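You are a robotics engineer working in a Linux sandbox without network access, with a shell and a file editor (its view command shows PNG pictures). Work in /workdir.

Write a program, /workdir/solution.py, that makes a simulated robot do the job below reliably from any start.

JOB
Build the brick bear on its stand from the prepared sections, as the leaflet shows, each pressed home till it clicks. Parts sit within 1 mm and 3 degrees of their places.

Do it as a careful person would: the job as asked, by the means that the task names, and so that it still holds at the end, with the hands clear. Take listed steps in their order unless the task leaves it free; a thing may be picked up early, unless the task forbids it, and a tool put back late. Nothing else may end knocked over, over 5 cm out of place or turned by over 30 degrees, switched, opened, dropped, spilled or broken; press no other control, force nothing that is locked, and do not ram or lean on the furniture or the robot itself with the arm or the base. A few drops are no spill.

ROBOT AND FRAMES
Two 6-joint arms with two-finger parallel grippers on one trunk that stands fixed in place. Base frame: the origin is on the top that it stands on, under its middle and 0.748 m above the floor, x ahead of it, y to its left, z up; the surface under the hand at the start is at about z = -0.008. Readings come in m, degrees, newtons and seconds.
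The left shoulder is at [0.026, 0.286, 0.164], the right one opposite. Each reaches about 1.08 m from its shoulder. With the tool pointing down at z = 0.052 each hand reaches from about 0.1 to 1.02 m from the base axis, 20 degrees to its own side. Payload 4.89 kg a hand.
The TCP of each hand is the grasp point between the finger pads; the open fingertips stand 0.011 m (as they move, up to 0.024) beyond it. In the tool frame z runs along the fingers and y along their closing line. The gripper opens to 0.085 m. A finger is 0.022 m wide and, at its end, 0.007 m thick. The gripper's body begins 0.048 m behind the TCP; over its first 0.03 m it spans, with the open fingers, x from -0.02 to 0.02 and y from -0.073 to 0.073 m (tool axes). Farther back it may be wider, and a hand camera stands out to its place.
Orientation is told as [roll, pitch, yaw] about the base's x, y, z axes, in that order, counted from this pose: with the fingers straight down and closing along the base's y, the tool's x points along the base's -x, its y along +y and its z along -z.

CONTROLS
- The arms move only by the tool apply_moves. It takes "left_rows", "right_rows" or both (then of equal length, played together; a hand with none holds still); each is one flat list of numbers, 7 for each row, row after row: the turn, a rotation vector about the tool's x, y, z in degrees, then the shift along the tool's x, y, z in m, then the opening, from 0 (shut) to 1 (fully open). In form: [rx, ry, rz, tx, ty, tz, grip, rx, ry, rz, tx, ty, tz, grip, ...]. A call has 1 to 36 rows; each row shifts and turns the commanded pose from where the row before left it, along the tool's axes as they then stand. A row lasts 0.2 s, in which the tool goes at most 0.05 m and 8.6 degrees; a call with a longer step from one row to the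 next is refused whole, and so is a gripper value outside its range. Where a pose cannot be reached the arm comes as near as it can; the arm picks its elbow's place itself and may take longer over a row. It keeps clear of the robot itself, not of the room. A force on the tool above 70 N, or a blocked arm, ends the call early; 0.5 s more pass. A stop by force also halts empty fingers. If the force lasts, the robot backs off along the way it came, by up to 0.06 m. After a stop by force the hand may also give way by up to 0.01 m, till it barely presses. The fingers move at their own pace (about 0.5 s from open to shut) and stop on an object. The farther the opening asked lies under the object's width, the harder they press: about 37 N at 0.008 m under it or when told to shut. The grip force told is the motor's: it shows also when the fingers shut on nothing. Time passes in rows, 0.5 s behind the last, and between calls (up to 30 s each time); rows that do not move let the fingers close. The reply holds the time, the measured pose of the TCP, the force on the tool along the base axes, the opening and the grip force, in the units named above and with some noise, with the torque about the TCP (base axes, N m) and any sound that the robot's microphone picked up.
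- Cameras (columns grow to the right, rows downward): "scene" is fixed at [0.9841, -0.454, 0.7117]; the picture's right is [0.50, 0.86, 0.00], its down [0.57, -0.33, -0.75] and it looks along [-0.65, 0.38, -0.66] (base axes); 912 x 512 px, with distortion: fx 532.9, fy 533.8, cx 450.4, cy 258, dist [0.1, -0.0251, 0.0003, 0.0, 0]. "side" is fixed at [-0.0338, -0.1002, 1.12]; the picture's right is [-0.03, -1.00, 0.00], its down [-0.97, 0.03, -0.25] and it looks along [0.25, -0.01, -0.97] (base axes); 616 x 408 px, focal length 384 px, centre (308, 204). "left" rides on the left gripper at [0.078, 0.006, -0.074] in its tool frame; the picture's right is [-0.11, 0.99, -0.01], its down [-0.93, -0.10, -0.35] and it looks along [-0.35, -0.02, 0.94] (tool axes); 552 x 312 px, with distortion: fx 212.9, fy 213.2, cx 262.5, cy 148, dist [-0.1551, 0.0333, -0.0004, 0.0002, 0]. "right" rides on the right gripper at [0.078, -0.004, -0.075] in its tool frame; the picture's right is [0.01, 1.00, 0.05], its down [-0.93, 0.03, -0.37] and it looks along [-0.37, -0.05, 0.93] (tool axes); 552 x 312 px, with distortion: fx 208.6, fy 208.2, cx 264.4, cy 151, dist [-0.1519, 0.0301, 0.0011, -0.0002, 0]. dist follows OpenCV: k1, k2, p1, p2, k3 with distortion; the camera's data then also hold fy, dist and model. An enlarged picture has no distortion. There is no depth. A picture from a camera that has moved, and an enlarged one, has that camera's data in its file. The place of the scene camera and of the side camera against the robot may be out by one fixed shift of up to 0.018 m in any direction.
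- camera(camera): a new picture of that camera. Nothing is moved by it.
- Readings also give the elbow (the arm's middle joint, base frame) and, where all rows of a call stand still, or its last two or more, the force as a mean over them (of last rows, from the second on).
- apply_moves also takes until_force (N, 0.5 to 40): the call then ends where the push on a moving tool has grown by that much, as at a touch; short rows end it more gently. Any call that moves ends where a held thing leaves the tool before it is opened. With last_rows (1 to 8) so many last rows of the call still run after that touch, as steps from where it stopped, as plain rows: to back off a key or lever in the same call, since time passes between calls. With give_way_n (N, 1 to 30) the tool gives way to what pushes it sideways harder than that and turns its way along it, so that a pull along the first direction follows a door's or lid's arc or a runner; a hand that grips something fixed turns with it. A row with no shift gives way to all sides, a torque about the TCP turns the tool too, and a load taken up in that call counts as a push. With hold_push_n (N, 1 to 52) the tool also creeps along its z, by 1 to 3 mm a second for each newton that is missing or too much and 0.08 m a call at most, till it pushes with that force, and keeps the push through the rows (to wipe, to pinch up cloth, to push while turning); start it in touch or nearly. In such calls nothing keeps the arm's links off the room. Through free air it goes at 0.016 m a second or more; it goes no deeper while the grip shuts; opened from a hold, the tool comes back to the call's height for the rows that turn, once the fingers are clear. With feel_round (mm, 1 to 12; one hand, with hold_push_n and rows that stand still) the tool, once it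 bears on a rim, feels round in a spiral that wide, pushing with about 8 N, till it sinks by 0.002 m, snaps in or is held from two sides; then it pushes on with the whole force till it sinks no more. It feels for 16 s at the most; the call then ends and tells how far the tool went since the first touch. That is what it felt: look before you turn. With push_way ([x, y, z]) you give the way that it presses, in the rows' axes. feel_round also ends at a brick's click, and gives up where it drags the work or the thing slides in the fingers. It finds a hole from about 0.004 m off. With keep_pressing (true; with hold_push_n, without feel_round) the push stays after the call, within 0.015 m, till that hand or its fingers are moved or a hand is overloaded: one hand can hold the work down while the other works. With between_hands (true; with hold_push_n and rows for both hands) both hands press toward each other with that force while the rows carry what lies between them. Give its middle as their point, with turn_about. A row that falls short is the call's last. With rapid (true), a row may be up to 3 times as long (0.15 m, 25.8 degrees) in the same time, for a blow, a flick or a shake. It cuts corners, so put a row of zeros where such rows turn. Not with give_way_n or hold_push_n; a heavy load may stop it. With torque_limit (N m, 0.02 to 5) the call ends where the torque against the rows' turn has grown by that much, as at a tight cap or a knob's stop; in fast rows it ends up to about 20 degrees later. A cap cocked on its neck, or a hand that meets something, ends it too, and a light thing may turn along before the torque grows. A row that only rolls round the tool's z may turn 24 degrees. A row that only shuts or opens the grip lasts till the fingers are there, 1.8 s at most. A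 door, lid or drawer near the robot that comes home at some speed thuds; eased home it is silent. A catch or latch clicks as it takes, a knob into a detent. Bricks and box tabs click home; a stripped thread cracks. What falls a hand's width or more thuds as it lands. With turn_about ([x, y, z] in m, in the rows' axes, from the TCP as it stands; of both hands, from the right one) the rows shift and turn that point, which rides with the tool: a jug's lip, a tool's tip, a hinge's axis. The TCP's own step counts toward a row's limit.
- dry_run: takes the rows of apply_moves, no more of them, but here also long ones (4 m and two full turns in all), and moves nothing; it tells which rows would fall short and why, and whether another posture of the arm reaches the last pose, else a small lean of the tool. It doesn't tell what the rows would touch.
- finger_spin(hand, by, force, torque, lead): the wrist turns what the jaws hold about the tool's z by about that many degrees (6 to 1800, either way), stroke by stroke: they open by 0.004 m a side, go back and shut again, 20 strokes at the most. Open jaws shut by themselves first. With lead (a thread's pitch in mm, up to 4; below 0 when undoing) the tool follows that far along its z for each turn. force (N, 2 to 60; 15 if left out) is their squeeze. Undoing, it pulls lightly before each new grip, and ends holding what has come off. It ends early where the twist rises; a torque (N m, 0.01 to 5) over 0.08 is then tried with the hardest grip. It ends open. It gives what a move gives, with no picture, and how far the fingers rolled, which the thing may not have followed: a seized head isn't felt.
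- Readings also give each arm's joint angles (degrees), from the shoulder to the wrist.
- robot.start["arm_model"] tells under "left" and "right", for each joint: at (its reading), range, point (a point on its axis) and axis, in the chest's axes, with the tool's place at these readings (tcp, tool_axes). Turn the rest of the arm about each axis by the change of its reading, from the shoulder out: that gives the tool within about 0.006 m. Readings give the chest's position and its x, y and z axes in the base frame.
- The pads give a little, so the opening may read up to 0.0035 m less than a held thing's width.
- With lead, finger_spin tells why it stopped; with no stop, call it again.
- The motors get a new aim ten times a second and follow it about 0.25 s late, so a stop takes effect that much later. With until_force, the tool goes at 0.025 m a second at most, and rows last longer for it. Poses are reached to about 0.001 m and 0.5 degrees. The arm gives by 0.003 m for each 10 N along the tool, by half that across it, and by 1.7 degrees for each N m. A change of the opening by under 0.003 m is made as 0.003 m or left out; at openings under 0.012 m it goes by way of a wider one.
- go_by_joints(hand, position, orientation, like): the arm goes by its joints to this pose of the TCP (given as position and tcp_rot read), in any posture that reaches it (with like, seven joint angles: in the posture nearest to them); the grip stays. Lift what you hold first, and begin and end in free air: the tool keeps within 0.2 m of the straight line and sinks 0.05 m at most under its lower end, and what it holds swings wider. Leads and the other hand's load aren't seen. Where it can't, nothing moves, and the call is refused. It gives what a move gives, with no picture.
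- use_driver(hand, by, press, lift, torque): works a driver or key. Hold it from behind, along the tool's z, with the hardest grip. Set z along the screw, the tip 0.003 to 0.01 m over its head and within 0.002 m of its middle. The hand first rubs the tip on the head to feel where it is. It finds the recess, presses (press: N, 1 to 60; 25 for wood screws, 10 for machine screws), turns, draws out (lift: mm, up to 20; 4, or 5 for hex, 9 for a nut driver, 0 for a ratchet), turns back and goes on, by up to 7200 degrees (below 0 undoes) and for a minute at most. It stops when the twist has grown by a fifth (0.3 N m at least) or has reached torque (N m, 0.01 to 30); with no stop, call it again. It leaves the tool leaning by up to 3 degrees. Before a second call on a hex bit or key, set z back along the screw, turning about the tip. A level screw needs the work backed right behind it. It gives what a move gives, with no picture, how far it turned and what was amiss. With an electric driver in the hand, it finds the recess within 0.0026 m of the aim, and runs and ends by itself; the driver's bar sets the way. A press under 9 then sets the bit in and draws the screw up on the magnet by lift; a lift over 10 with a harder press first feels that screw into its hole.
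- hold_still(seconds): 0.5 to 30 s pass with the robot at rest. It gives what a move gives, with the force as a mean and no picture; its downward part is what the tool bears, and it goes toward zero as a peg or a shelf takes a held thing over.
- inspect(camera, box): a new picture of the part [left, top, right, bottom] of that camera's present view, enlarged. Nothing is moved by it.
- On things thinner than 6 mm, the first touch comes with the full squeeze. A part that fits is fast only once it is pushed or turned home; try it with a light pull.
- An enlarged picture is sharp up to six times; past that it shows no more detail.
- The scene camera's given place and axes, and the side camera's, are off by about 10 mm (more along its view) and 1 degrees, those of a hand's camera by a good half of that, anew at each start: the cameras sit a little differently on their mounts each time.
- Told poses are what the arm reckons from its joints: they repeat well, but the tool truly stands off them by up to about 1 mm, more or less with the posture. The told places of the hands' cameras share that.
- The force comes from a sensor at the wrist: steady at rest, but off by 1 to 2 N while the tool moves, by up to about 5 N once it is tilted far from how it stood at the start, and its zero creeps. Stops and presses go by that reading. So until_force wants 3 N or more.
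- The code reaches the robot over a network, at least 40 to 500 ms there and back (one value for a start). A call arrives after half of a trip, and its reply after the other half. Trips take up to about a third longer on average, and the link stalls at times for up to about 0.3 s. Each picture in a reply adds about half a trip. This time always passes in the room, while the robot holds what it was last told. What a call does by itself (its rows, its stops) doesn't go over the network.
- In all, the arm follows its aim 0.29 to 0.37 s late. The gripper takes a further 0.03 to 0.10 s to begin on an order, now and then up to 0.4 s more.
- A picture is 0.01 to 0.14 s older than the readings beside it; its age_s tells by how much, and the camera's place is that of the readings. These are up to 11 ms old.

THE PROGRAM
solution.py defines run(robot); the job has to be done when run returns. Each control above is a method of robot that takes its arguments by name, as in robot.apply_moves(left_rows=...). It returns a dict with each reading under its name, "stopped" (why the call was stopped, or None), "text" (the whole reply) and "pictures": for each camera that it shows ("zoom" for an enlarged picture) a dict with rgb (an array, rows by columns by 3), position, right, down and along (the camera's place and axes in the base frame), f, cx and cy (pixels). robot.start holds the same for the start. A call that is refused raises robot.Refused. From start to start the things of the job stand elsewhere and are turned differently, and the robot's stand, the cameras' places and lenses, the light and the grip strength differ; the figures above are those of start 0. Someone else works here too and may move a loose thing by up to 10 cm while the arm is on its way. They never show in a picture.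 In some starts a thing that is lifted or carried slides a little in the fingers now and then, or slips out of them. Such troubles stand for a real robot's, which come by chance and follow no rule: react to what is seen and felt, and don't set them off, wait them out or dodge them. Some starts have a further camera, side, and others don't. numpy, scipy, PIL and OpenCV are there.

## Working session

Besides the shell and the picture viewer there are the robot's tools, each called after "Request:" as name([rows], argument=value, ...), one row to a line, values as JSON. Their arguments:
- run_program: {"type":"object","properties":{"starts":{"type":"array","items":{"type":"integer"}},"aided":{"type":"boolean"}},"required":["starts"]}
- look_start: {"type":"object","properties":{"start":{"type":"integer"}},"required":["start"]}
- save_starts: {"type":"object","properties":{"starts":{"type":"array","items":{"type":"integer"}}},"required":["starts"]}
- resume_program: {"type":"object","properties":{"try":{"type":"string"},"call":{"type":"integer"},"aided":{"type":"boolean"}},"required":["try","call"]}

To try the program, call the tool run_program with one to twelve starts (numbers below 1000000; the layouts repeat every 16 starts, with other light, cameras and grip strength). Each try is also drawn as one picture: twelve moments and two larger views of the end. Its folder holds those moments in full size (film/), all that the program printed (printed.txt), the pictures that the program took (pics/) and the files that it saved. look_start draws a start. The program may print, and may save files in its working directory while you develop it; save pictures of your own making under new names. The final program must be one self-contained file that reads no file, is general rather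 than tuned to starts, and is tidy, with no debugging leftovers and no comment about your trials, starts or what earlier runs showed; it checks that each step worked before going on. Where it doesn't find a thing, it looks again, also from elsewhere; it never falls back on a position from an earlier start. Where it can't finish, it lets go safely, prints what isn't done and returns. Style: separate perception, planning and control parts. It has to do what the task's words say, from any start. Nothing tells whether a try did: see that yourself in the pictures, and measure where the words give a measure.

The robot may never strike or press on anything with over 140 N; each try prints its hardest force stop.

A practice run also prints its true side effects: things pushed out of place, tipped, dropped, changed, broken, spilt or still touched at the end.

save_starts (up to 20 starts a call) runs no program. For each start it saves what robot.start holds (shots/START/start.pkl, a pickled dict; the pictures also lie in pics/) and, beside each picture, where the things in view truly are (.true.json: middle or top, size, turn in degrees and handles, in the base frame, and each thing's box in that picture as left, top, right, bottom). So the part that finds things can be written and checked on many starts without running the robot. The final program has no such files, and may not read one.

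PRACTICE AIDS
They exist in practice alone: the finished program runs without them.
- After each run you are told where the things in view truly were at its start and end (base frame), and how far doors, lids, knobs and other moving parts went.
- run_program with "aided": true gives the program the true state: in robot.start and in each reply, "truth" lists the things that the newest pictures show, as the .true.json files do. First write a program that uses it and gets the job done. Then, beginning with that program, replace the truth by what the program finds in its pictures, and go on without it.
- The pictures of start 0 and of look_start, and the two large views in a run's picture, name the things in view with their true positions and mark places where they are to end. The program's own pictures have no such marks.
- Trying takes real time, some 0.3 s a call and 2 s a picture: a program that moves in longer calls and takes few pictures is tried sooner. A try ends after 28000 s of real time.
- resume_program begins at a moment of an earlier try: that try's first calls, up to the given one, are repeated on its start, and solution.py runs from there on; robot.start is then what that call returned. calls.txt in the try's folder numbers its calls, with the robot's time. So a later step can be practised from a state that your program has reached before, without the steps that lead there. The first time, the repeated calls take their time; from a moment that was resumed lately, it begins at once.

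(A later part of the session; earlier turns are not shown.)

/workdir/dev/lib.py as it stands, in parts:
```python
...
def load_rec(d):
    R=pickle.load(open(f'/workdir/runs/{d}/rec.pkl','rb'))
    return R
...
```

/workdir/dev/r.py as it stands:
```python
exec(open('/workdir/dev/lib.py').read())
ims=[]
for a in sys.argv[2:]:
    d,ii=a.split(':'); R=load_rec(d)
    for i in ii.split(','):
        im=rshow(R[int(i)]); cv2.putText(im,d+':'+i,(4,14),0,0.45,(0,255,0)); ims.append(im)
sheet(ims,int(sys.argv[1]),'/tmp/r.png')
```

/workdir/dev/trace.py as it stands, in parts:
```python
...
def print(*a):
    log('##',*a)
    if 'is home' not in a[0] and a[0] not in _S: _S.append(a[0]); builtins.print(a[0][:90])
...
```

Request:
run_program(starts=[0,1,2,4,5,6,8,9], aided=true)

```text
start 0: the program ran to its end; ended at 2532 s after 1587 calls; force stops 0; side effects: none; picture: runs/030_start0/film.png
truly, at the start (base frame, m): weighted stand middle [0.253, -0.107, 0.001], turned -91.0 degrees; brick bear boot middle [0.292, -0.001, 0.005], turned 31.0 degrees; brick bear boot middle [0.141, 0.273, 0.005], turned -129.0 degrees; brick bear leg middle [0.099, -0.002, 0.002], turned -150.0 degrees; brick bear leg middle [0.256, -0.298, 0.002], turned -48.0 degrees; brick bear hip piece middle [0.52, -0.386, 0.002], turned 130.0 degrees; brick bear chest piece middle [0.425, 0.262, 0.005], turned -111.0 degrees; brick bear scarf middle [0.186, -0.328, -0.001], turned -162.0 degrees; brick bear arm middle [0.156, -0.191, 0.011], turned -95.0 degrees; brick bear arm middle [0.412, -0.174, 0.011], turned -149.0 degrees; brick bear head middle [0.406, 0.061, 0.015], turned -105.0 degrees; brick bear ear middle [0.244, 0.053, 0.001], turned 119.0 degrees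; brick bear ear middle [0.285, -0.238, 0.001], turned -129.0 degrees; brick bear hat middle [0.072, -0.263, 0.005], turned -34.0 degrees; leaflet middle [0.574, -0.025, 0.118], turned -92.0 degrees
truly, at the end (base frame, m): weighted stand middle [0.253, -0.107, 0.001], turned -91.0 degrees; brick bear boot middle [0.245, -0.131, 0.021], turned -91.0 degrees; brick bear boot middle [0.246, -0.083, 0.021], turned -91.0 degrees; brick bear leg middle [0.253, -0.131, 0.044], turned -1.0 degrees; brick bear leg middle [0.254, -0.083, 0.044], turned 89.0 degrees; brick bear hip piece middle [0.253, -0.107, 0.063], turned -91.0 degrees; brick bear chest piece middle [0.25, -0.111, 0.085], turned 89.0 degrees; brick bear scarf middle [0.319, 0.12, -0.001], turned -90.0 degrees; brick bear arm middle [0.156, -0.191, 0.011], turned -95.0 degrees; brick bear arm middle [0.412, -0.174, 0.011], turned -149.0 degrees; brick bear head middle [0.406, 0.061, 0.015], turned -105.0 degrees; brick bear ear middle [0.263, 0.063, 0.001], turned 83.0 degrees; brick bear ear middle [0.285, -0.238, 0.001], turned -129.0 degrees; brick bear hat middle [0.072, -0.263, 0.005], turned -34.0 degrees
Setback: the scarf lies otherwise than was planned for.
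Setback: the leg lies otherwise than was planned for.
Setback: the left arm was stopped: stopped in row 5 (left hand): the held thing left the t
Setback: dropped on purpose.
Setback: the boot slid in the fingers.
Setback: the chest piece did not go home.
Setback: the chest piece slid in the fingers.
Giving up: there were too many setbacks in a row.
Not done: chest piece, scarf, first arm, second arm, head, first ear, second ear, hat.

start 1: the program ran to its end; ended at 1326 s after 597 calls; force stops 0; side effects: none; picture: runs/030_start1/film.png
truly, at the start (base frame, m): weighted stand middle [0.325, -0.065, 0.006], turned 173.0 degrees; brick bear boot middle [0.239, 0.37, 0.011], turned 47.0 degrees; brick bear boot middle [0.418, -0.179, 0.011], turned 16.0 degrees; brick bear leg middle [0.336, -0.188, 0.008], turned -116.0 degrees; brick bear leg middle [0.373, -0.393, 0.008], turned 119.0 degrees; brick bear hip piece middle [0.239, 0.12, 0.008], turned -153.0 degrees; brick bear chest piece middle [0.373, 0.27, 0.011], turned 109.0 degrees; brick bear scarf middle [0.229, -0.189, 0.004], turned 98.0 degrees; brick bear arm middle [0.424, 0.046, 0.016], turned -54.0 degrees; brick bear arm middle [0.31, 0.254, 0.016], turned -148.0 degrees; brick bear head middle [0.168, -0.04, 0.02], turned 54.0 degrees; brick bear ear middle [0.564, 0.261, 0.007], turned 174.0 degrees; brick bear ear middle [0.356, -0.281, 0.007], turned 137.0 degrees; brick bear hat middle [0.424, 0.143, 0.01], turned -30.0 degrees; leaflet middle [0.604, -0.033, 0.132], turned -93.0 degrees
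truly, at the end (base frame, m): weighted stand middle [0.325, -0.065, 0.006], turned 173.0 degrees; brick bear boot middle [0.302, -0.054, 0.027], turned 172.0 degrees; brick bear boot middle [0.35, -0.061, 0.027], turned 172.0 degrees; brick bear leg middle [0.34, 0.079, 0.014], turned -179.0 degrees; brick bear leg middle [0.349, -0.068, 0.049], turned 172.0 degrees; brick bear hip piece middle [0.239, 0.12, 0.008], turned -153.0 degrees; brick bear chest piece middle [0.373, 0.27, 0.011], turned 109.0 degrees; brick bear scarf middle [0.229, -0.189, 0.004], turned 98.0 degrees; brick bear arm middle [0.424, 0.046, 0.016], turned -54.0 degrees; brick bear arm middle [0.31, 0.254, 0.016], turned -148.0 degrees; brick bear head middle [0.168, -0.04, 0.02], turned 54.0 degrees; brick bear ear middle [0.564, 0.261, 0.007], turned 174.0 degrees; brick bear ear middle [0.356, -0.281, 0.007], turned 137.0 degrees; brick bear hat middle [0.424, 0.143, 0.01], turned -30.0 degrees
Setback: dropped on purpose.
Setback: the leg lies otherwise than was planned for.
Giving up: there were too many setbacks in a row.
Not done: second leg, hip piece, chest piece, scarf, first arm, second arm, head, first ea

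start 2: the program ran to its end; ended at 879 s after 579 calls; force stops 0; side effects: none; picture: runs/030_start2/film.png
truly, at the start (base frame, m): weighted stand middle [0.246, 0.157, 0.009], turned 17.0 degrees; brick bear boot middle [0.303, -0.381, 0.014], turned 30.0 degrees; brick bear boot middle [0.444, -0.275, 0.014], turned -145.0 degrees; brick bear leg middle [0.395, 0.356, 0.01], turned 127.0 degrees; brick bear leg middle [0.48, 0.199, 0.01], turned 88.0 degrees; brick bear hip piece middle [0.466, 0.125, 0.01], turned 146.0 degrees; brick bear chest piece middle [0.389, -0.121, 0.014], turned 153.0 degrees; brick bear scarf middle [0.342, -0.277, 0.007], turned 156.0 degrees; brick bear arm middle [0.28, 0.033, 0.019], turned -125.0 degrees; brick bear arm middle [0.476, 0.262, 0.019], turned -39.0 degrees; brick bear head middle [0.406, -0.017, 0.023], turned -89.0 degrees; brick bear ear middle [0.397, 0.186, 0.01], turned -20.0 degrees; brick bear ear middle [0.248, -0.04, 0.01], turned 92.0 degrees; brick bear hat middle [0.337, 0.277, 0.013], turned -29.0 degrees; leaflet middle [0.66, -0.031, 0.124], turned -85.0 degrees
truly, at the end (base frame, m): weighted stand middle [0.246, 0.157, 0.009], turned 17.0 degrees; brick bear boot middle [0.226, 0.142, 0.03], turned 17.0 degrees; brick bear boot middle [0.362, -0.244, 0.017], turned 96.0 degrees; brick bear leg middle [0.261, -0.138, 0.01], turned 180.0 degrees; brick bear leg middle [0.48, 0.199, 0.01], turned 88.0 degrees; brick bear hip piece middle [0.466, 0.125, 0.01], turned 146.0 degrees; brick bear chest piece middle [0.389, -0.12, 0.014], turned 152.0 degrees; brick bear scarf middle [0.342, -0.278, 0.007], turned 156.0 degrees; brick bear arm middle [0.28, 0.033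, 0.019], turned -125.0 degrees; brick bear arm middle [0.476, 0.262, 0.019], turned -39.0 degrees; brick bear head middle [0.406, -0.017, 0.023], turned -89.0 degrees; brick bear ear middle [0.397, 0.186, 0.01], turned -20.0 degrees; brick bear ear middle [0.248, -0.04, 0.01], turned 92.0 degrees; brick bear hat middle [0.337, 0.277, 0.013], turned -29.0 degrees
Setback: dropped on purpose.
Setback: the boot lies otherwise than was planned for.
Setback: the boot is not where it was.
Giving up: there were too many setbacks in a row.
Not done: second boot, first leg, second leg, hip piece, chest piece, scarf, first arm, se

start 4: the program ran to its end; ended at 747 s after 532 calls; force stops 0; side effects: bear leg1 is still touched; picture: runs/030_start4/film.png
truly, at the start (base frame, m): weighted stand middle [0.398, -0.3, 0.0], turned -174.0 degrees; brick bear boot middle [0.377, 0.142, 0.005], turned -12.0 degrees; brick bear boot middle [0.164, -0.043, 0.005], turned -134.0 degrees; brick bear leg middle [0.21, -0.223, 0.001], turned 79.0 degrees; brick bear leg middle [0.213, -0.084, 0.001], turned -163.0 degrees; brick bear hip piece middle [0.292, -0.104, 0.001], turned -40.0 degrees; brick bear chest piece middle [0.354, 0.019, 0.005], turned 14.0 degrees; brick bear scarf middle [0.277, -0.414, -0.002], turned 19.0 degrees; brick bear arm middle [0.243, 0.027, 0.01], turned 76.0 degrees; brick bear arm middle [0.405, 0.252, 0.01], turned -115.0 degrees; brick bear head middle [0.252, 0.192, 0.014], turned -26.0 degrees; brick bear ear middle [0.124, 0.292, 0.001], turned -168.0 degrees; brick bear ear middle [0.285, 0.349, 0.001], turned 54.0 degrees; brick bear hat middle [0.485, -0.025, 0.004], turned 66.0 degrees; leaflet middle [0.623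, -0.036, 0.129], turned -89.0 degrees
truly, at the end (base frame, m): weighted stand middle [0.398, -0.3, 0.0], turned -174.0 degrees; brick bear boot middle [0.373, -0.294, 0.021], turned -174.0 degrees; brick bear boot middle [0.421, -0.289, 0.021], turned -174.0 degrees; brick bear leg middle [0.422, -0.297, 0.043], turned 6.0 degrees; brick bear leg middle [0.401, 0.119, 0.067], turned 0.0 degrees; brick bear hip piece middle [0.292, -0.104, 0.001], turned -40.0 degrees; brick bear chest piece middle [0.354, 0.019, 0.005], turned 14.0 degrees; brick bear scarf middle [0.4, -0.08, -0.002], turned 0.0 degrees; brick bear arm middle [0.243, 0.027, 0.01], turned 76.0 degrees; brick bear arm middle [0.405, 0.252, 0.01], turned -115.0 degrees; brick bear head middle [0.252, 0.192, 0.014], turned -26.0 degrees; brick bear ear middle [0.24, -0.22, 0.001], turned 180.0 degrees; brick bear ear middle [0.22, 0.1, 0.001], turned 0.0 degrees; brick bear hat middle [0.485, -0.025, 0.004], turned 66.0 degrees; leaflet middle [0.623, -0.036, 0.129], turned -89.0 degrees
Setback: the leg is not where it was.
Setback: dropped on purpose.
Setback: the leg lies otherwise than was planned for.
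Setback: no free spot was found for the leg.
Giving up: there were too many setbacks in a row.
Not done: second leg, hip piece, chest piece, scarf, first arm, second arm, head, first ea

start 5: the program ran to its end; ended at 572 s after 349 calls; force stops 0; side effects: none; picture: runs/030_start5/film.png
truly, at the start (base frame, m): weighted stand middle [0.355, 0.076, 0.002], turned -85.0 degrees; brick bear boot middle [0.478, 0.335, 0.007], turned 86.0 degrees; brick bear boot middle [0.361, 0.353, 0.007], turned -1.0 degrees; brick bear leg middle [0.262, 0.289, 0.003], turned 155.0 degrees; brick bear leg middle [0.164, -0.081, 0.003], turned -15.0 degrees; brick bear hip piece middle [0.346, 0.231, 0.003], turned 77.0 degrees; brick bear chest piece middle [0.503, 0.244, 0.007], turned 176.0 degrees; brick bear scarf middle [0.317, -0.179, 0.0], turned 92.0 degrees; brick bear arm middle [0.325, -0.107, 0.012], turned 49.0 degrees; brick bear arm middle [0.252, -0.015, 0.012], turned 141.0 degrees; brick bear head middle [0.177, 0.085, 0.016], turned 81.0 degrees; brick bear ear middle [0.212, 0.246, 0.003], turned 139.0 degrees; brick bear ear middle [0.402, -0.166, 0.003], turned -164.0 degrees; brick bear hat middle [0.343, -0.25, 0.006], turned -121.0 degrees; leaflet middle [0.625, -0.023, 0.13], turned -93.0 degrees
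truly, at the end (base frame, m): weighted stand middle [0.355, 0.076, 0.002], turned -85.0 degrees; brick bear boot middle [0.389, 0.024, 0.023], turned -50.0 degrees; brick bear boot middle [0.345, 0.099, 0.023], turned -85.0 degrees; brick bear leg middle [0.262, 0.289, 0.003], turned 155.0 degrees; brick bear leg middle [0.164, -0.081, 0.003], turned -15.0 degrees; brick bear hip piece middle [0.346, 0.231, 0.003], turned 77.0 degrees; brick bear chest piece middle [0.503, 0.244, 0.007], turned 176.0 degrees; brick bear scarf middle [0.317, -0.179, 0.0], turned 92.0 degrees; brick bear arm middle [0.325, -0.107, 0.012], turned 49.0 degrees; brick bear arm middle [0.252, -0.015, 0.012], turned 141.0 degrees; brick bear head middle [0.177, 0.085, 0.016], turned 81.0 degrees; brick bear ear middle [0.212, 0.246, 0.003], turned 139.0 degrees; brick bear ear middle [0.402, -0.166, 0.003], turned -164.0 degrees; brick bear hat middle [0.343, -0.25, 0.006], turned -121.0 degrees
Setback: dropped on purpose.
Setback: the boot is not where it was.
Setback: no hand can take the boot to its seat.
Giving up: there were too many setbacks in a row.
Not done: second boot, first leg, second leg, hip piece, chest piece, scarf, first arm, se

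start 6: the program ran to its end; ended at 617 s after 396 calls; force stops 0; side effects: none; picture: runs/030_start6/film.png
truly, at the start (base frame, m): weighted stand middle [0.335, -0.011, 0.004], turned -178.0 degrees; brick bear boot middle [0.129, 0.255, 0.008], turned -109.0 degrees; brick bear boot middle [0.48, -0.154, 0.008], turned 175.0 degrees; brick bear leg middle [0.192, -0.331, 0.005], turned -175.0 degrees; brick bear leg middle [0.393, -0.165, 0.005], turned 178.0 degrees; brick bear hip piece middle [0.411, -0.339, 0.005], turned -34.0 degrees; brick bear chest piece middle [0.492, 0.078, 0.008], turned 165.0 degrees; brick bear scarf middle [0.482, -0.011, 0.002], turned 158.0 degrees; brick bear arm middle [0.319, 0.109, 0.014], turned 124.0 degrees; brick bear arm middle [0.189, 0.19, 0.014], turned -92.0 degrees; brick bear head middle [0.399, 0.218, 0.018], turned -178.0 degrees; brick bear ear middle [0.434, 0.404, 0.004], turned -77.0 degrees; brick bear ear middle [0.277, 0.068, 0.004], turned -154.0 degrees; brick bear hat middle [0.39, 0.324, 0.008], turned 31.0 degrees; leaflet middle [0.648, 0.097, 0.126], turned -90.0 degrees
truly, at the end (base frame, m): weighted stand middle [0.335, -0.011, 0.004], turned -178.0 degrees; brick bear boot middle [0.359, -0.002, 0.024], turned -178.0 degrees; brick bear boot middle [0.418, -0.12, 0.008], turned 130.0 degrees; brick bear leg middle [0.3, -0.18, 0.005], turned 179.0 degrees; brick bear leg middle [0.393, -0.165, 0.005], turned 178.0 degrees; brick bear hip piece middle [0.411, -0.339, 0.005], turned -34.0 degrees; brick bear chest piece middle [0.492, 0.078, 0.008], turned 165.0 degrees; brick bear scarf middle [0.483, -0.011, 0.002], turned 159.0 degrees; brick bear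 arm middle [0.319, 0.109, 0.014], turned 124.0 degrees; brick bear arm middle [0.189, 0.19, 0.014], turned -92.0 degrees; brick bear head middle [0.399, 0.218, 0.018], turned -178.0 degrees; brick bear ear middle [0.434, 0.404, 0.004], turned -77.0 degrees; brick bear ear middle [0.28, 0.2, 0.004], turned 180.0 degrees; brick bear hat middle [0.39, 0.324, 0.008], turned 31.0 degrees
Setback: dropped on purpose.
Setback: no free spot was found for the boot.
Giving up: there were too many setbacks in a row.
Not done: second boot, first leg, second leg, hip piece, chest piece, scarf, first arm, se

start 8: the program ran to its end; ended at 614 s after 398 calls; force stops 0; side effects: none; picture: runs/030_start8/film.png
truly, at the start (base frame, m): weighted stand middle [0.183, -0.139, 0.0], turned 130.0 degrees; brick bear boot middle [0.525, 0.272, 0.005], turned 91.0 degrees; brick bear boot middle [0.342, -0.198, 0.005], turned 27.0 degrees; brick bear leg middle [0.298, 0.232, 0.002], turned 3.0 degrees; brick bear leg middle [0.378, 0.058, 0.002], turned 39.0 degrees; brick bear hip piece middle [0.485, -0.214, 0.002], turned -80.0 degrees; brick bear chest piece middle [0.264, 0.053, 0.005], turned -158.0 degrees; brick bear scarf middle [0.113, -0.289, -0.002], turned -57.0 degrees; brick bear arm middle [0.299, -0.139, 0.01], turned 20.0 degrees; brick bear arm middle [0.17, -0.023, 0.01], turned -34.0 degrees; brick bear head middle [0.357, 0.15, 0.014], turned 95.0 degrees; brick bear ear middle [0.323, -0.361, 0.001], turned 65.0 degrees; brick bear ear middle [0.377, -0.136, 0.001], turned 67.0 degrees; brick bear hat middle [0.458, -0.329, 0.004], turned 146.0 degrees; leaflet middle [0.678, -0.116, 0.131], turned -89.0 degrees
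truly, at the end (base frame, m): weighted stand middle [0.183, -0.139, 0.0], turned 130.0 degrees; brick bear boot middle [0.368, -0.08, 0.004], turned 159.0 degrees; brick bear boot middle [0.204, -0.152, 0.021], turned 130.0 degrees; brick bear leg middle [0.298, 0.232, 0.002], turned 3.0 degrees; brick bear leg middle [0.378, 0.058, 0.002], turned 39.0 degrees; brick bear hip piece middle [0.485, -0.214, 0.002], turned -80.0 degrees; brick bear chest piece middle [0.264, 0.053, 0.005], turned -158.0 degrees; brick bear scarf middle [0.113, -0.289, -0.002], turned -57.0 degrees; brick bear arm middle [0.295, -0.142, 0.01], turned 17.0 degrees; brick bear arm middle [0.17, -0.023, 0.01], turned -34.0 degrees; brick bear head middle [0.357, 0.15, 0.014], turned 95.0 degrees; brick bear ear middle [0.44, -0.019, 0.001], turned 0.0 degrees; brick bear ear middle [0.377, -0.136, 0.001], turned 67.0 degrees; brick bear hat middle [0.34, -0.039, 0.004], turned 90.0 degrees
Setback: dropped on purpose.
Setback: the left arm was stopped: stopped in row 13 (left hand): the held thing left the 
Setback: the boot is not where it was.
Giving up: there were too many setbacks in a row.
Not done: second boot, first leg, second leg, hip piece, chest piece, scarf, first arm, se

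start 9: the program ran to its end; ended at 1075 s after 551 calls; force stops 0; side effects: none; picture: runs/030_start9/film.png
truly, at the start (base frame, m): weighted stand middle [0.163, 0.121, 0.003], turned 76.0 degrees; brick bear boot middle [0.208, -0.027, 0.008], turned 53.0 degrees; brick bear boot middle [0.332, 0.277, 0.008], turned 4.0 degrees; brick bear leg middle [0.366, 0.151, 0.004], turned 10.0 degrees; brick bear leg middle [0.414, -0.044, 0.004], turned 23.0 degrees; brick bear hip piece middle [0.423, 0.362, 0.004], turned 74.0 degrees; brick bear chest piece middle [0.442, 0.076, 0.008], turned -92.0 degrees; brick bear scarf middle [0.215, -0.202, 0.001], turned 106.0 degrees; brick bear arm middle [0.38, 0.292, 0.013], turned -119.0 degrees; brick bear arm middle [0.152, 0.29, 0.013], turned -92.0 degrees; brick bear head middle [0.298, 0.058, 0.017], turned 173.0 degrees; brick bear ear middle [0.297, 0.141, 0.004], turned -95.0 degrees; brick bear ear middle [0.321, -0.247, 0.004], turned -86.0 degrees; brick bear hat middle [0.213, 0.34, 0.007], turned -161.0 degrees; leaflet middle [0.66, 0.03, 0.13], turned -94.0 degrees
truly, at the end (base frame, m): weighted stand middle [0.163, 0.121, 0.003], turned 76.0 degrees; brick bear boot middle [0.165, 0.096, 0.024], turned 76.0 degrees; brick bear boot middle [0.177, 0.142, 0.024], turned 77.0 degrees; brick bear leg middle [0.419, -0.04, 0.01], turned 1.0 degrees; brick bear leg middle [0.157, 0.097, 0.046], turned 77.0 degrees; brick bear hip piece middle [0.34, -0.14, 0.004], turned 2.0 degrees; brick bear chest piece middle [0.442, 0.076, 0.008], turned -92.0 degrees; brick bear scarf middle [0.215, -0.202, 0.001], turned 106.0 degrees; brick bear arm middle [0.319, -0.061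, 0.013], turned 180.0 degrees; brick bear arm middle [0.152, 0.291, 0.013], turned -93.0 degrees; brick bear head middle [0.24, 0.075, 0.017], turned 148.0 degrees; brick bear ear middle [0.297, 0.141, 0.004], turned -95.0 degrees; brick bear ear middle [0.321, -0.247, 0.004], turned -86.0 degrees; brick bear hat middle [0.439, 0.221, 0.007], turned -180.0 degrees
Setback: the hat lies otherwise than was planned for.
Setback: dropped on purpose.
Setback: the leg lies otherwise than was planned for.
Giving up: there were too many setbacks in a row.
Not done: second leg, hip piece, chest piece, scarf, first arm, second arm, head, first ea
```

```bash
cd /workdir; for s in 1 2 4; do echo "== $s"; awk '/DROP/{f=1} f' runs/030_start$s/log.txt | grep -E "DROP|##|PICK|PUT| id | inhand" | cut -c1-125 | head -42; done
```

```text
== 1
301 DROP boot [313.6, -9.4, 65.8] None
309 ## Setback: dropped on purpose.
315 id 28 [293.0, 55.0, -2.0] 10 False None
315 id 29 [293.0, 55.0, -2.0] 1 True ('boot', ([307.7, 28.0, 13.9], -94.7, 90.0), '0.67 2.43')
315 id 30 [-57.0, -430.0, -2.0] 10 False None
315 id 31 [-57.0, -430.0, -2.0] 1 True None
322 PICK right boot ([417.6, -170.9, -2.1], 16.3, 0.0) roll 0 lean 0 2
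330 id 32 [427.0, -177.0, -2.0] 1 False ('boot', ([415.7, -170.4, -2.5], 15.1, 0.0), '0.70 2.08')
349 inhand 33 [ 0.14 0.07 0.04 -0. 0.05 -0.01]
356 inhand 34 [-0.03 -0. 0. 0. 0.05 -0.01]
416 ## The first boot is home.
430 PICK right boot ([307.7, 28.0, 13.9], -94.7, 90.0) roll -144 lean 35 164
445 id 35 [316.0, 22.0, -2.0] 1 True ('boot', ([307.5, 27.6, 13.2], -81.3, 90.0), '0.69 2.41')
458 inhand 36 [ 0.14 -0.19 -0.07 0.01 0.02 -0.02]
477 PUT right ([332.6, 159.5, -2.1], 89.8, 0.0)
477 PICK right boot ([332.6, 159.5, -2.1], 89.8, 0.0) roll 38 lean 0 2
487 id 37 [341.0, 166.0, -2.0] 1 False ('boot', ([331.8, 159.4, -2.6], 89.1, 0.0), '0.75 2.85')
505 inhand 38 [ 0.17 0.04 0.1 -0. 0.06 -0.01]
512 inhand 39 [ 0.02 -0.01 0.01 0. 0.03 -0.02]
594 ## The second boot is home.
594 PICK right leg ([338.4, -187.8, -2.1], 65.1, 0.0) roll -43 lean 0 2
604 id 40 [343.0, -190.0, -2.0] 1 False ('leg', ([335.9, -187.0, -2.3], 63.6, 0.0), '0.87 3.30')
616 DROP leg [382.7, -104.2, 85.4] None
621 ## Setback: dropped on purpose.
627 id 42 [343.0, -142.0, -2.0] 9 False None
627 id 43 [343.0, -142.0, -2.0] 1 True ('leg', ([342.5, -125.7, 15.0], -31.0, 90.0), '0.68 3.35')
631 PICK right leg ([374.4, -391.3, -2.1], 29.6, 0.0) roll -40 lean 0 2
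638 id 44 [377.0, -396.0, -2.0] 1 False ('leg', ([373.4, -392.3, -2.3], 28.4, 0.0), '0.90 3.29')
655 inhand 45 [ 0.09 -0.25 -0.1 -0. -0.01 -0.01]
661 inhand 46 [ 0.1 -0.06 -0.03 0. -0.01 -0. ]
747 ## The first leg is home.
761 PICK left leg ([342.5, -125.7, 14.8], -31.0, 90.0) roll 127 lean 35 126
779 id 47 [347.0, -117.0, -2.0] 1 True ('leg', ([333.8, -144.7, 14.5], 150.1, 90.0), '0.83 1.46')
791 inhand 48 [ 0.14 -0.19 -0.09 0.01 0.01 -0. ]
808 PUT left ([340.1, 151.1, 14.6], -179.8, 90.0)
821 PICK right leg ([340.1, 151.1, 14.8], -179.8, 90.0) roll -154 lean 35 126
839 id 49 [339.0, 139.0, -2.0] 1 True ('leg', ([340.2, 171.7, 14.5], -1.2, 90.0), '0.69 3.14')
839 ## Setback: the leg lies otherwise than was planned for.
861 PICK right leg ([340.2, 171.7, 14.5], -1.2, 90.0) roll 41 lean 35 126
880 id 50 [342.0, 184.0, -2.0] 1 True ('leg', ([339.1, 152.0, 14.4], -1.7, 90.0), '0.84 3.24')
880 ## Setback: the leg lies otherwise than was planned for.
900 PICK right leg ([339.1, 152.0, 14.4], -1.7, 90.0) roll -155 lean 35 126
== 2
200 DROP boot [351.5, -135.0, 89.3] None
205 ## Setback: dropped on purpose.
209 id 26 [370.0, -230.0, -0.0] 10 False None
209 id 27 [370.0, -230.0, -0.0] 1 True ('boot', ([372.9, -243.1, 25.6], 99.8, 180.0), '0.66 2.51')
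212 PICK right boot ([304.0, -375.1, -0.1], 30.3, 0.0) roll 54 lean 0 2
217 id 28 [314.0, -379.0, -0.0] 1 False ('boot', ([298.8, -374.5, -0.4], 30.2, 0.0), '0.79 2.51')
217 ## Setback: the boot lies otherwise than was planned for.
218 PICK right boot ([372.9, -243.1, 25.6], 99.8, 180.0) roll -115 lean 35 205
224 id 29 [368.0, -259.0, -0.0] 1 True None
239 id 33 [-65.0, -322.0, -0.0] 10 False None
239 id 34 [-65.0, -322.0, -0.0] 1 True None
239 id 35 [-62.0, 192.0, -0.0] 10 False None
239 id 36 [-62.0, 192.0, -0.0] 1 True None
239 ## Setback: the boot is not where it was.
243 PICK right boot ([298.8, -374.5, -0.4], 30.2, 0.0) roll 52 lean 0 179
249 id 37 [308.0, -379.0, -0.0] 1 False ('boot', ([298.9, -374.5, -0.5], 30.2, 0.0), '0.83 2.64')
257 inhand 38 [ 0.05 0.13 0.12 0. 0.05 -0.01]
271 PUT right ([312.1, -39.7, -0.1], 89.9, 0.0)
271 PICK right boot ([312.1, -39.7, -0.1], 89.9, 0.0) roll 51 lean 0 2
273 id 39 [320.0, -33.0, -0.0] 1 False ('boot', ([312.1, -39.9, -0.5], 89.6, 0.0), '0.79 2.86')
286 inhand 40 [ 0.12 0.19 -0.05 -0.01 0.09 0. ]
290 inhand 41 [-0.02 -0. -0.04 -0. 0.08 -0. ]
356 ## The first boot is home.
359 id 43 [380.0, -242.0, -0.0] 10 False None
359 id 44 [380.0, -242.0, -0.0] 1 True None
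359 id 45 [-25.0, 445.0, -0.0] 10 False None
359 id 46 [-25.0, 445.0, -0.0] 1 True None
368 id 48 [-72.0, -177.0, -0.0] 10 False None
368 id 49 [-72.0, -177.0, -0.0] 1 True None
390 id 53 [375.0, -235.0, -0.0] 10 False None
390 id 54 [375.0, -235.0, -0.0] 1 True ('boot', ([373.4, -244.6, 25.5], 107.8, 180.0), '0.65 2.24')
390 PICK right boot ([373.4, -244.6, 25.5], 107.8, 180.0) roll -108 lean 35 205
402 id 55 [371.0, -264.0, -0.0] 1 True None
417 id 59 [-62.0, -367.0, -0.0] 10 False None
417 id 60 [-62.0, -367.0, -0.0] 1 True None
417 id 61 [-60.0, -555.0, -0.0] 10 False None
417 id 62 [-60.0, -555.0, -0.0] 1 True None
417 id 63 [-65.0, 198.0, -0.0] 10 False None
417 id 64 [-65.0, 198.0, -0.0] 1 True None
417 ## Setback: the boot is not where it was.
424 id 66 [-62.0, -360.0, -0.0] 10 False None
424 id 67 [-62.0, -360.0, -0.0] 1 True None
== 4
287 DROP boot [416.4, -235.4, 56.1] None
292 ## Setback: dropped on purpose.
297 id 38 [390.0, -215.0, -9.0] 10 False ('boot', ([391.3, -220.1, -8.7], 140.5, 0.0), '0.63 1.81')
299 PICK right boot ([391.3, -220.1, -8.7], 140.5, 0.0) roll -51 lean 0 1
303 id 39 [402.0, -219.0, -9.0] 1 False ('boot', ([391.0, -220.4, -8.6], 140.6, 0.0), '0.79 2.76')
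315 inhand 40 [-0.45 -0.29 -0.08 0. -0.01 -0.01]
319 id 42 [380.0, -257.0, -9.0] 10 False ('bear', ([398.0, -299.4, -7.5], -174.0, 0.0), '0.77 2.92')
323 inhand 43 [-0.08 -0.01 -0.06 -0. -0.02 -0.01]
327 inhand 44 [ 0.05 0.01 -0.01 -0. -0.02 -0.01]
377 ## The first boot is home.
377 PICK right boot ([373.3, 151.5, -8.7], -10.3, 0.0) roll 121 lean 0 1
385 id 45 [365.0, 145.0, -9.0] 1 False ('boot', ([378.2, 149.2, -8.6], -11.7, 0.0), '0.82 3.03')
393 DROP boot [414.9, -217.0, 75.8] None
400 ## Setback: dropped on purpose.
405 id 47 [445.0, -215.0, -9.0] 10 False ('boot', ([443.2, -219.2, -8.7], -147.4, 0.0), '0.75 2.78')
407 PICK right boot ([443.2, -219.2, -8.7], -147.4, 0.0) roll -68 lean 0 179
411 id 48 [443.0, -218.0, -9.0] 1 False ('boot', ([443.3, -219.2, -8.6], -147.5, 0.0), '0.75 2.51')
420 inhand 49 [-0.21 -0.02 0.05 0.04 -0. -0.01]
434 PUT right ([340.3, 112.4, -8.7], 179.9, 0.0)
434 PICK right boot ([340.3, 112.4, -8.7], 179.9, 0.0) roll -50 lean 0 1
439 id 50 [348.0, 120.0, -9.0] 1 False ('boot', ([340.5, 113.0, -8.8], 179.6, 0.0), '0.76 2.46')
452 inhand 51 [-0.08 -0.3 0.12 -0. -0.01 -0.01]
457 inhand 52 [-0.07 -0.02 0.11 0. -0.04 0. ]
518 ## The second boot is home.
518 PICK right leg ([216.8, -89.0, -8.7], 18.2, 0.0) roll -25 lean 0 1
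522 id 53 [222.0, -87.0, -9.0] 1 False ('leg', ([212.7, -84.1, -8.6], 16.3, 0.0), '0.84 3.05')
531 DROP leg [472.0, -291.6, 79.8] None
536 ## Setback: dropped on purpose.
541 id 55 [578.0, -332.0, -9.0] 9 False None
541 id 56 [578.0, -332.0, -9.0] 1 True None
547 id 58 [568.0, -330.0, -9.0] 9 False None
547 id 59 [568.0, -330.0, -9.0] 1 True ('leg', ([570.7, -339.9, 8.3], 18.2, 90.0), '0.68 3.35')
549 PICK right leg ([175.9, -146.1, -8.6], 79.1, 0.0) roll 39 lean 0 1
553 id 60 [177.0, -141.0, -9.0] 1 False ('leg', ([176.8, -144.9, -8.5], 77.7, 0.0), '0.86 3.30')
566 inhand 61 [ 0.01 -0.11 -0.08 0. 0.02 0. ]
570 inhand 62 [ 0.03 -0.03 -0.01 0. 0.01 0. ]
626 ## The first leg is home.
626 PICK right leg ([570.7, -339.9, 8.3], 18.2, 90.0) roll 23 lean 0 126
630 id 63 [577.0, -328.0, -9.0] 1 True None
639 inhand 64 [ 0.07 -0.17 -0.5 0. -0. 0. ]
654 PUT right ([349.3, 119.7, 8.2], 90.2, 90.0)
654 PICK right leg ([349.3, 119.7, 8.2], 90.2, 90.0) roll -58 lean 35 126
```

```bash
cd /workdir && python3 - <<'EOF'
exec(open('/workdir/dev/lib.py').read())
R=load_rec('030_start1')
r=[r for r in R if r['kind']=='id'][-1]
print([t for t in r['truth'] if 'leg' in t['name']])
EOF
```

```text
[{'name': 'brick bear leg', 'centre': [0.34, 0.079, 0.014], 'size': [0.032, 0.032, 0.021], 'yaw': -179.0, 'tilt': 90, 'foot_top_z': [-0.009, 0.036]}, {'name': 'brick bear leg', 'centre': [0.349, -0.068, 0.049], 'size': [0.032, 0.032, 0.021], 'yaw': 172.0, 'tilt': 0, 'foot_top_z': [0.039, 0.06]}]
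```

```bash
cd /workdir && python3 dev/r.py 3 030_start1:43,47,49,50 030_start2:27,29,44 030_start4:56,63
```

```text
(no output)
```

View /tmp/r.png

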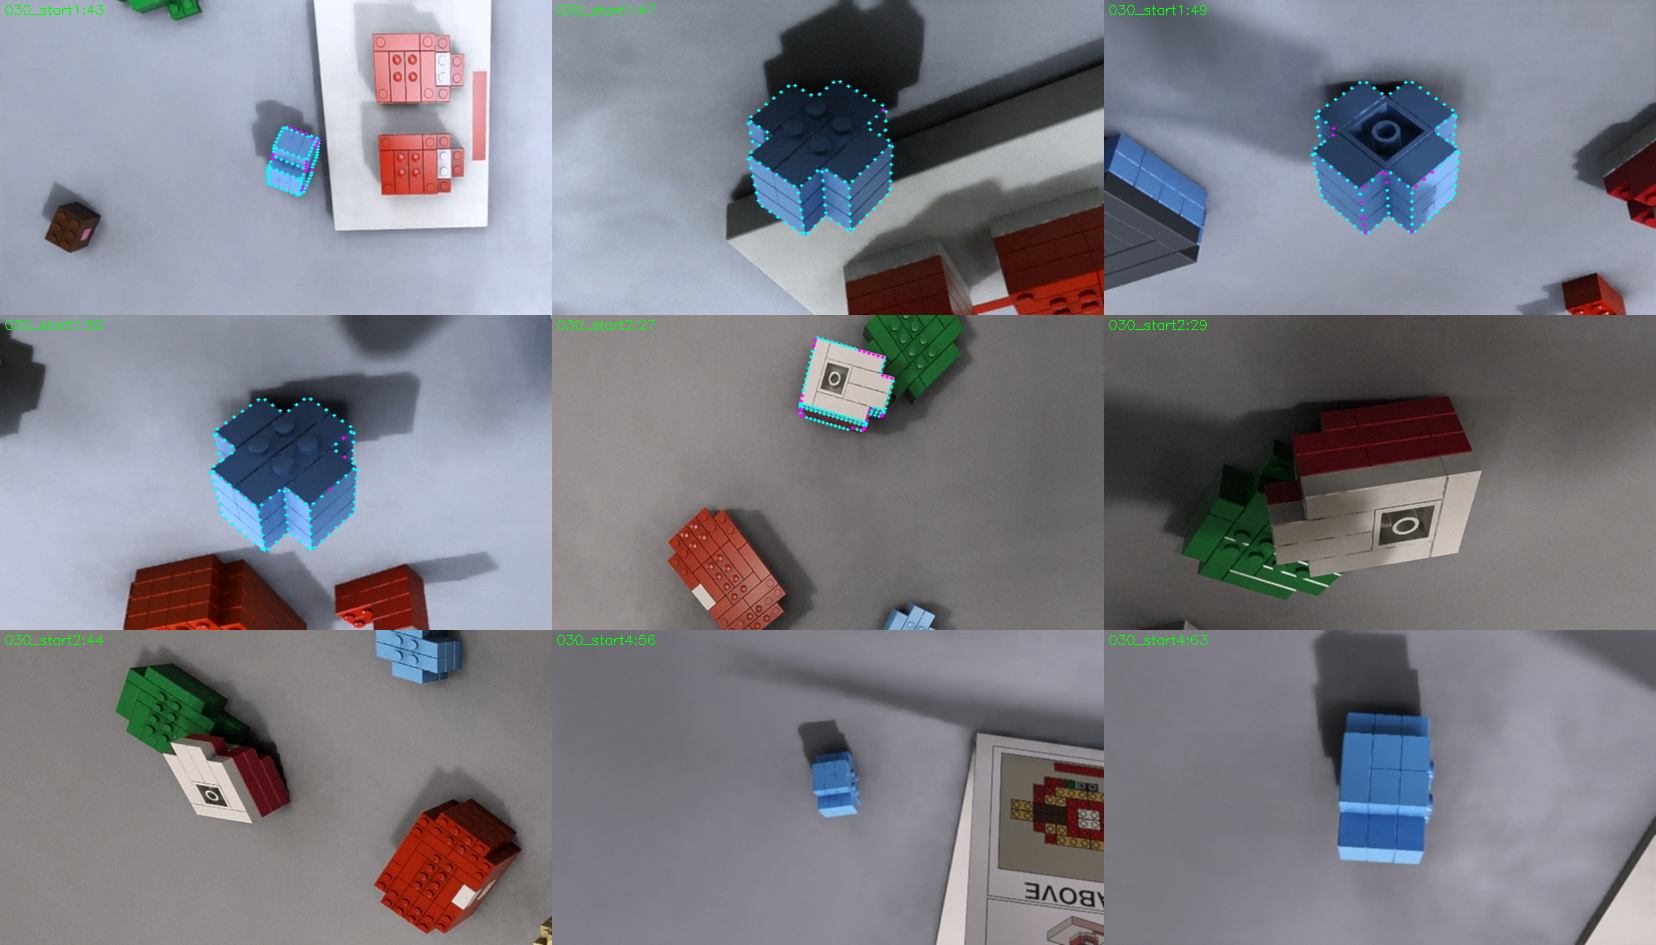

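```bash
cd /workdir && f(){ echo "== $1"; awk -v t=$2 '$1>=t' runs/030_start$1/log.txt | grep -E "DROP|##|PICK|PUT| id | inhand| ! " | grep -v "id.*\[-.*None\|False None" | cut -c1-115 | head -$3; }; f 4 654 16; f 5 330 14; f 6 380 16; f 8 330 12; python3 - <<'EOF'
exec(open('/workdir/dev/lib.py').read())
for s in (0,1,2,4,5,6,8,9):
    R=load_rec('030_start%d'%s); seen={}
    for i,r in enumerate(R):
        for t in r.get('truth') or []:
            if 'brick' in t['name'] and t.get('tilt',0)>3: seen.setdefault((t['name'][11:],t['tilt'],tuple(t['centre'])),[]).append(i)
    print(s,[(k,v[:3]) for k,v in seen.items()][:5])
EOF
```

```text
== 4
654 PUT right ([349.3, 119.7, 8.2], 90.2, 90.0)
654 PICK right leg ([349.3, 119.7, 8.2], 90.2, 90.0) roll -58 lean 35 126
660 id 65 [362.0, 120.0, -9.0] 1 True ('leg', ([330.4, 119.5, 8.3], -90.0, 90.0), '0.81 3.26')
660 ## Setback: the leg lies otherwise than was planned for.
661 PICK right leg ([330.4, 119.5, 8.3], -90.0, 90.0) roll 145 lean 35 126
669 id 66 [317.0, 119.0, -9.0] 1 True ('leg', ([350.3, 118.8, 8.6], -90.4, 90.0), '0.73 3.35')
669 ## Setback: the leg lies otherwise than was planned for.
671 PICK right leg ([350.3, 118.8, 8.6], -90.4, 90.0) roll -58 lean 35 126
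678 id 67 [363.0, 119.0, -8.0] 1 True ('leg', ([330.2, 119.3, 8.5], 90.1, 90.0), '0.82 3.33')
688 inhand 68 [0.09 0.15 0.14 0. 0. 0.01]
699 ! right row 15 the force on the tool cha None [-0.1 -0.4 0.6] [400.4, 105.3, 27.0]
702 PUT right ([400.2, 109.7, 8.2], 179.8, 90.0)
702 PICK right leg ([400.2, 109.7, 8.2], 179.8, 90.0) roll 21 lean 55 126
707 id 69 [400.0, 118.0, -9.0] 1 True ('leg', ([400.3, 130.1, 8.4], 179.4, 90.0), '0.65 3.30')
707 ## Setback: the leg lies otherwise than was planned for.
708 PICK right leg ([400.3, 130.1, 8.4], 179.4, 90.0) roll 50 lean 35 126
== 5
332 id 48 [390.0, -7.0, -7.0] 10 False ('boot', ([395.0, 25.3, -7.1], -50.0, 0.0), '0.58 3.03')
345 PICK left boot ([395.0, 25.3, -7.1], -50.0, 0.0) roll 166 lean 0 179
372 id 53 [385.0, -5.0, -7.0] 1 True None
379 id 55 [425.0, 33.0, -7.0] 10 False ('bear', ([355.0, 75.7, -7.3], -85.4, 0.1), '0.79 1.67')
379 ## Setback: the boot is not where it was.
384 id 57 [425.0, 30.0, -7.0] 10 False ('bear', ([355.0, 75.7, -7.3], -85.4, 0.1), '0.79 1.66')
401 id 61 [385.0, -5.0, -7.0] 1 True None
408 id 63 [390.0, -7.0, -7.0] 10 False ('boot', ([395.2, 25.0, -7.2], -50.0, 0.0), '0.56 3.01')
421 PICK left boot ([395.2, 25.0, -7.2], -50.0, 0.0) roll -12 lean 18 179
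438 id 67 [592.0, -532.0, -7.0] 1 True None
438 id 69 [392.0, -2.0, -7.0] 1 True None
438 id 71 [425.0, 23.0, -7.0] 1 True None
449 id 73 [420.0, 40.0, -7.0] 10 False ('bear', ([355.4, 75.5, -7.3], -85.5, 0.1), '0.81 1.93')
460 id 76 [378.0, 0.0, -7.0] 1 True None
== 6
383 PICK right boot ([427.2, -15.2, 11.2], -177.8, 90.0) roll -44 lean 0 164
395 id 34 [449.0, -11.0, -5.0] 1 True ('boot', ([426.5, -15.4, 11.3], 166.8, 90.0), '0.80 1.48')
404 inhand 35 [-0.22 0.51 -0.01 -0. 0.02 -0. ]
415 ! right row 16 the force on the tool cha None [ 0.2 -0.2 1.7] [200.6, -159.5, 24.7]
419 PUT right ([192.1, -146.5, 11.1], -13.1, 90.0)
427 PICK left boot ([192.1, -146.5, 10.9], -13.1, 90.0) roll -26 lean 0 164
441 id 36 [201.0, -167.0, -5.0] 1 True ('boot', ([193.2, -146.7, 10.6], 90.8, 90.0), '0.87 2.05')
450 inhand 37 [-0.24 -0.12 0.06 0.01 0.04 -0.02]
460 ! left row 17 the force on the tool cha None [ 0.1 -0.3 0.6] [200.1, -220.3, 24.1]
463 PUT left ([192.2, -207.4, 10.9], -107.7, 90.0)
478 PICK left boot ([192.2, -207.4, 10.9], -107.7, 90.0) roll -24 lean 0 164
493 id 38 [201.0, -228.0, -5.0] 1 True ('boot', ([192.4, -207.1, 10.7], 96.4, 90.0), '0.87 2.12')
502 inhand 39 [-0.26 -0.12 -0.01 0. 0.06 -0. ]
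512 ! left row 17 the force on the tool cha None [-0.4 0.3 0.7] [199.6, -139.5, 24.4]
515 PUT left ([191.7, -126.9, 10.9], -83.1, 90.0)
529 PICK left boot ([191.7, -126.9, 10.9], -83.1, 90.0) roll 162 lean 35 164
== 8
334 DROP boot [211.6, -163.5, 79.7] None
338 ## Setback: dropped on purpose.
342 id 38 [178.0, -280.0, -9.0] 10 False ('boot', ([185.0, -272.3, -9.1], -57.9, 0.0), '0.74 2.87')
344 PICK left boot ([185.0, -272.3, -9.1], -57.9, 0.0) roll -78 lean 0 179
350 id 39 [172.0, -281.0, -9.0] 1 False ('boot', ([185.6, -271.7, -9.3], -57.9, 0.0), '0.85 2.98')
359 inhand 40 [ 0.06 -0.18 -0.06 0.1 0. -0. ]
370 ! left row 17 the force on the tool cha None [-0.5 -0.3 1.5] [460.6, -100.1, 16.3]
373 PUT left ([460.7, -92.3, -9.1], -0.1, 0.0)
373 PICK left boot ([460.7, -92.3, -9.1], -0.1, 0.0) roll -139 lean 0 1
378 id 41 [453.0, -101.0, -9.0] 1 False ('boot', ([460.9, -92.4, -9.4], -0.3, 0.0), '0.79 2.82')
389 ! left row 13 the held thing left the t None [ 0.4 -0.2 0.2] [305.1, -133.1, 76.4]
389 ## Setback: the left arm was stopped: stopped in row 13 (left hand): the held thing left the tool; the commande
0 [(('chest piece', 180, (0.22, 0.028, 0.005)), [68, 69, 70]), (('chest piece', 180, (0.254, -0.107, 0.087)), [76]), (('chest piece', 180, (0.253, -0.109, 0.087)), [79]), (('chest piece', 180, (0.255, -0.105, 0.087)), [82]), (('chest piece', 180, (0.252, -0.107, 0.087)), [85])]
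1 [(('boot', 90, (0.313, 0.042, 0.013)), [27, 28, 29]), (('leg', 90, (0.338, -0.136, 0.014)), [41, 42, 43]), (('leg', 90, (0.34, 0.16, 0.014)), [49, 50, 51]), (('leg', 90, (0.34, 0.08, 0.014)), [56, 57, 58]), (('leg', 90, (0.339, 0.161, 0.014)), [60])]
2 [(('boot', 168, (0.362, -0.244, 0.017)), [25, 26, 27])]
4 [(('leg', 90, (0.567, -0.33, 0.008)), [54, 55, 56]), (('leg', 90, (0.34, 0.119, 0.008)), [65, 66, 67]), (('leg', 90, (0.401, 0.119, 0.008)), [69, 70, 71])]
5 []
6 [(('boot', 90, (0.442, -0.01, 0.011)), [28, 29, 30]), (('boot', 90, (0.201, -0.161, 0.011)), [36]), (('boot', 90, (0.2, -0.221, 0.011)), [38]), (('boot', 90, (0.2, -0.141, 0.011)), [40])]
8 [(('boot', 170, (0.368, -0.08, 0.004)), [42, 43, 44])]
9 [(('leg', 90, (0.11, 0.272, 0.01)), [44, 45, 46]), (('leg', 90, (0.419, -0.039, 0.01)), [50]), (('leg', 90, (0.222, -0.06, 0.01)), [52, 53]), (('leg', 90, (0.421, -0.039, 0.01)), [55]), (('leg', 90, (0.218, -0.06, 0.01)), [57, 58, 59])]
```

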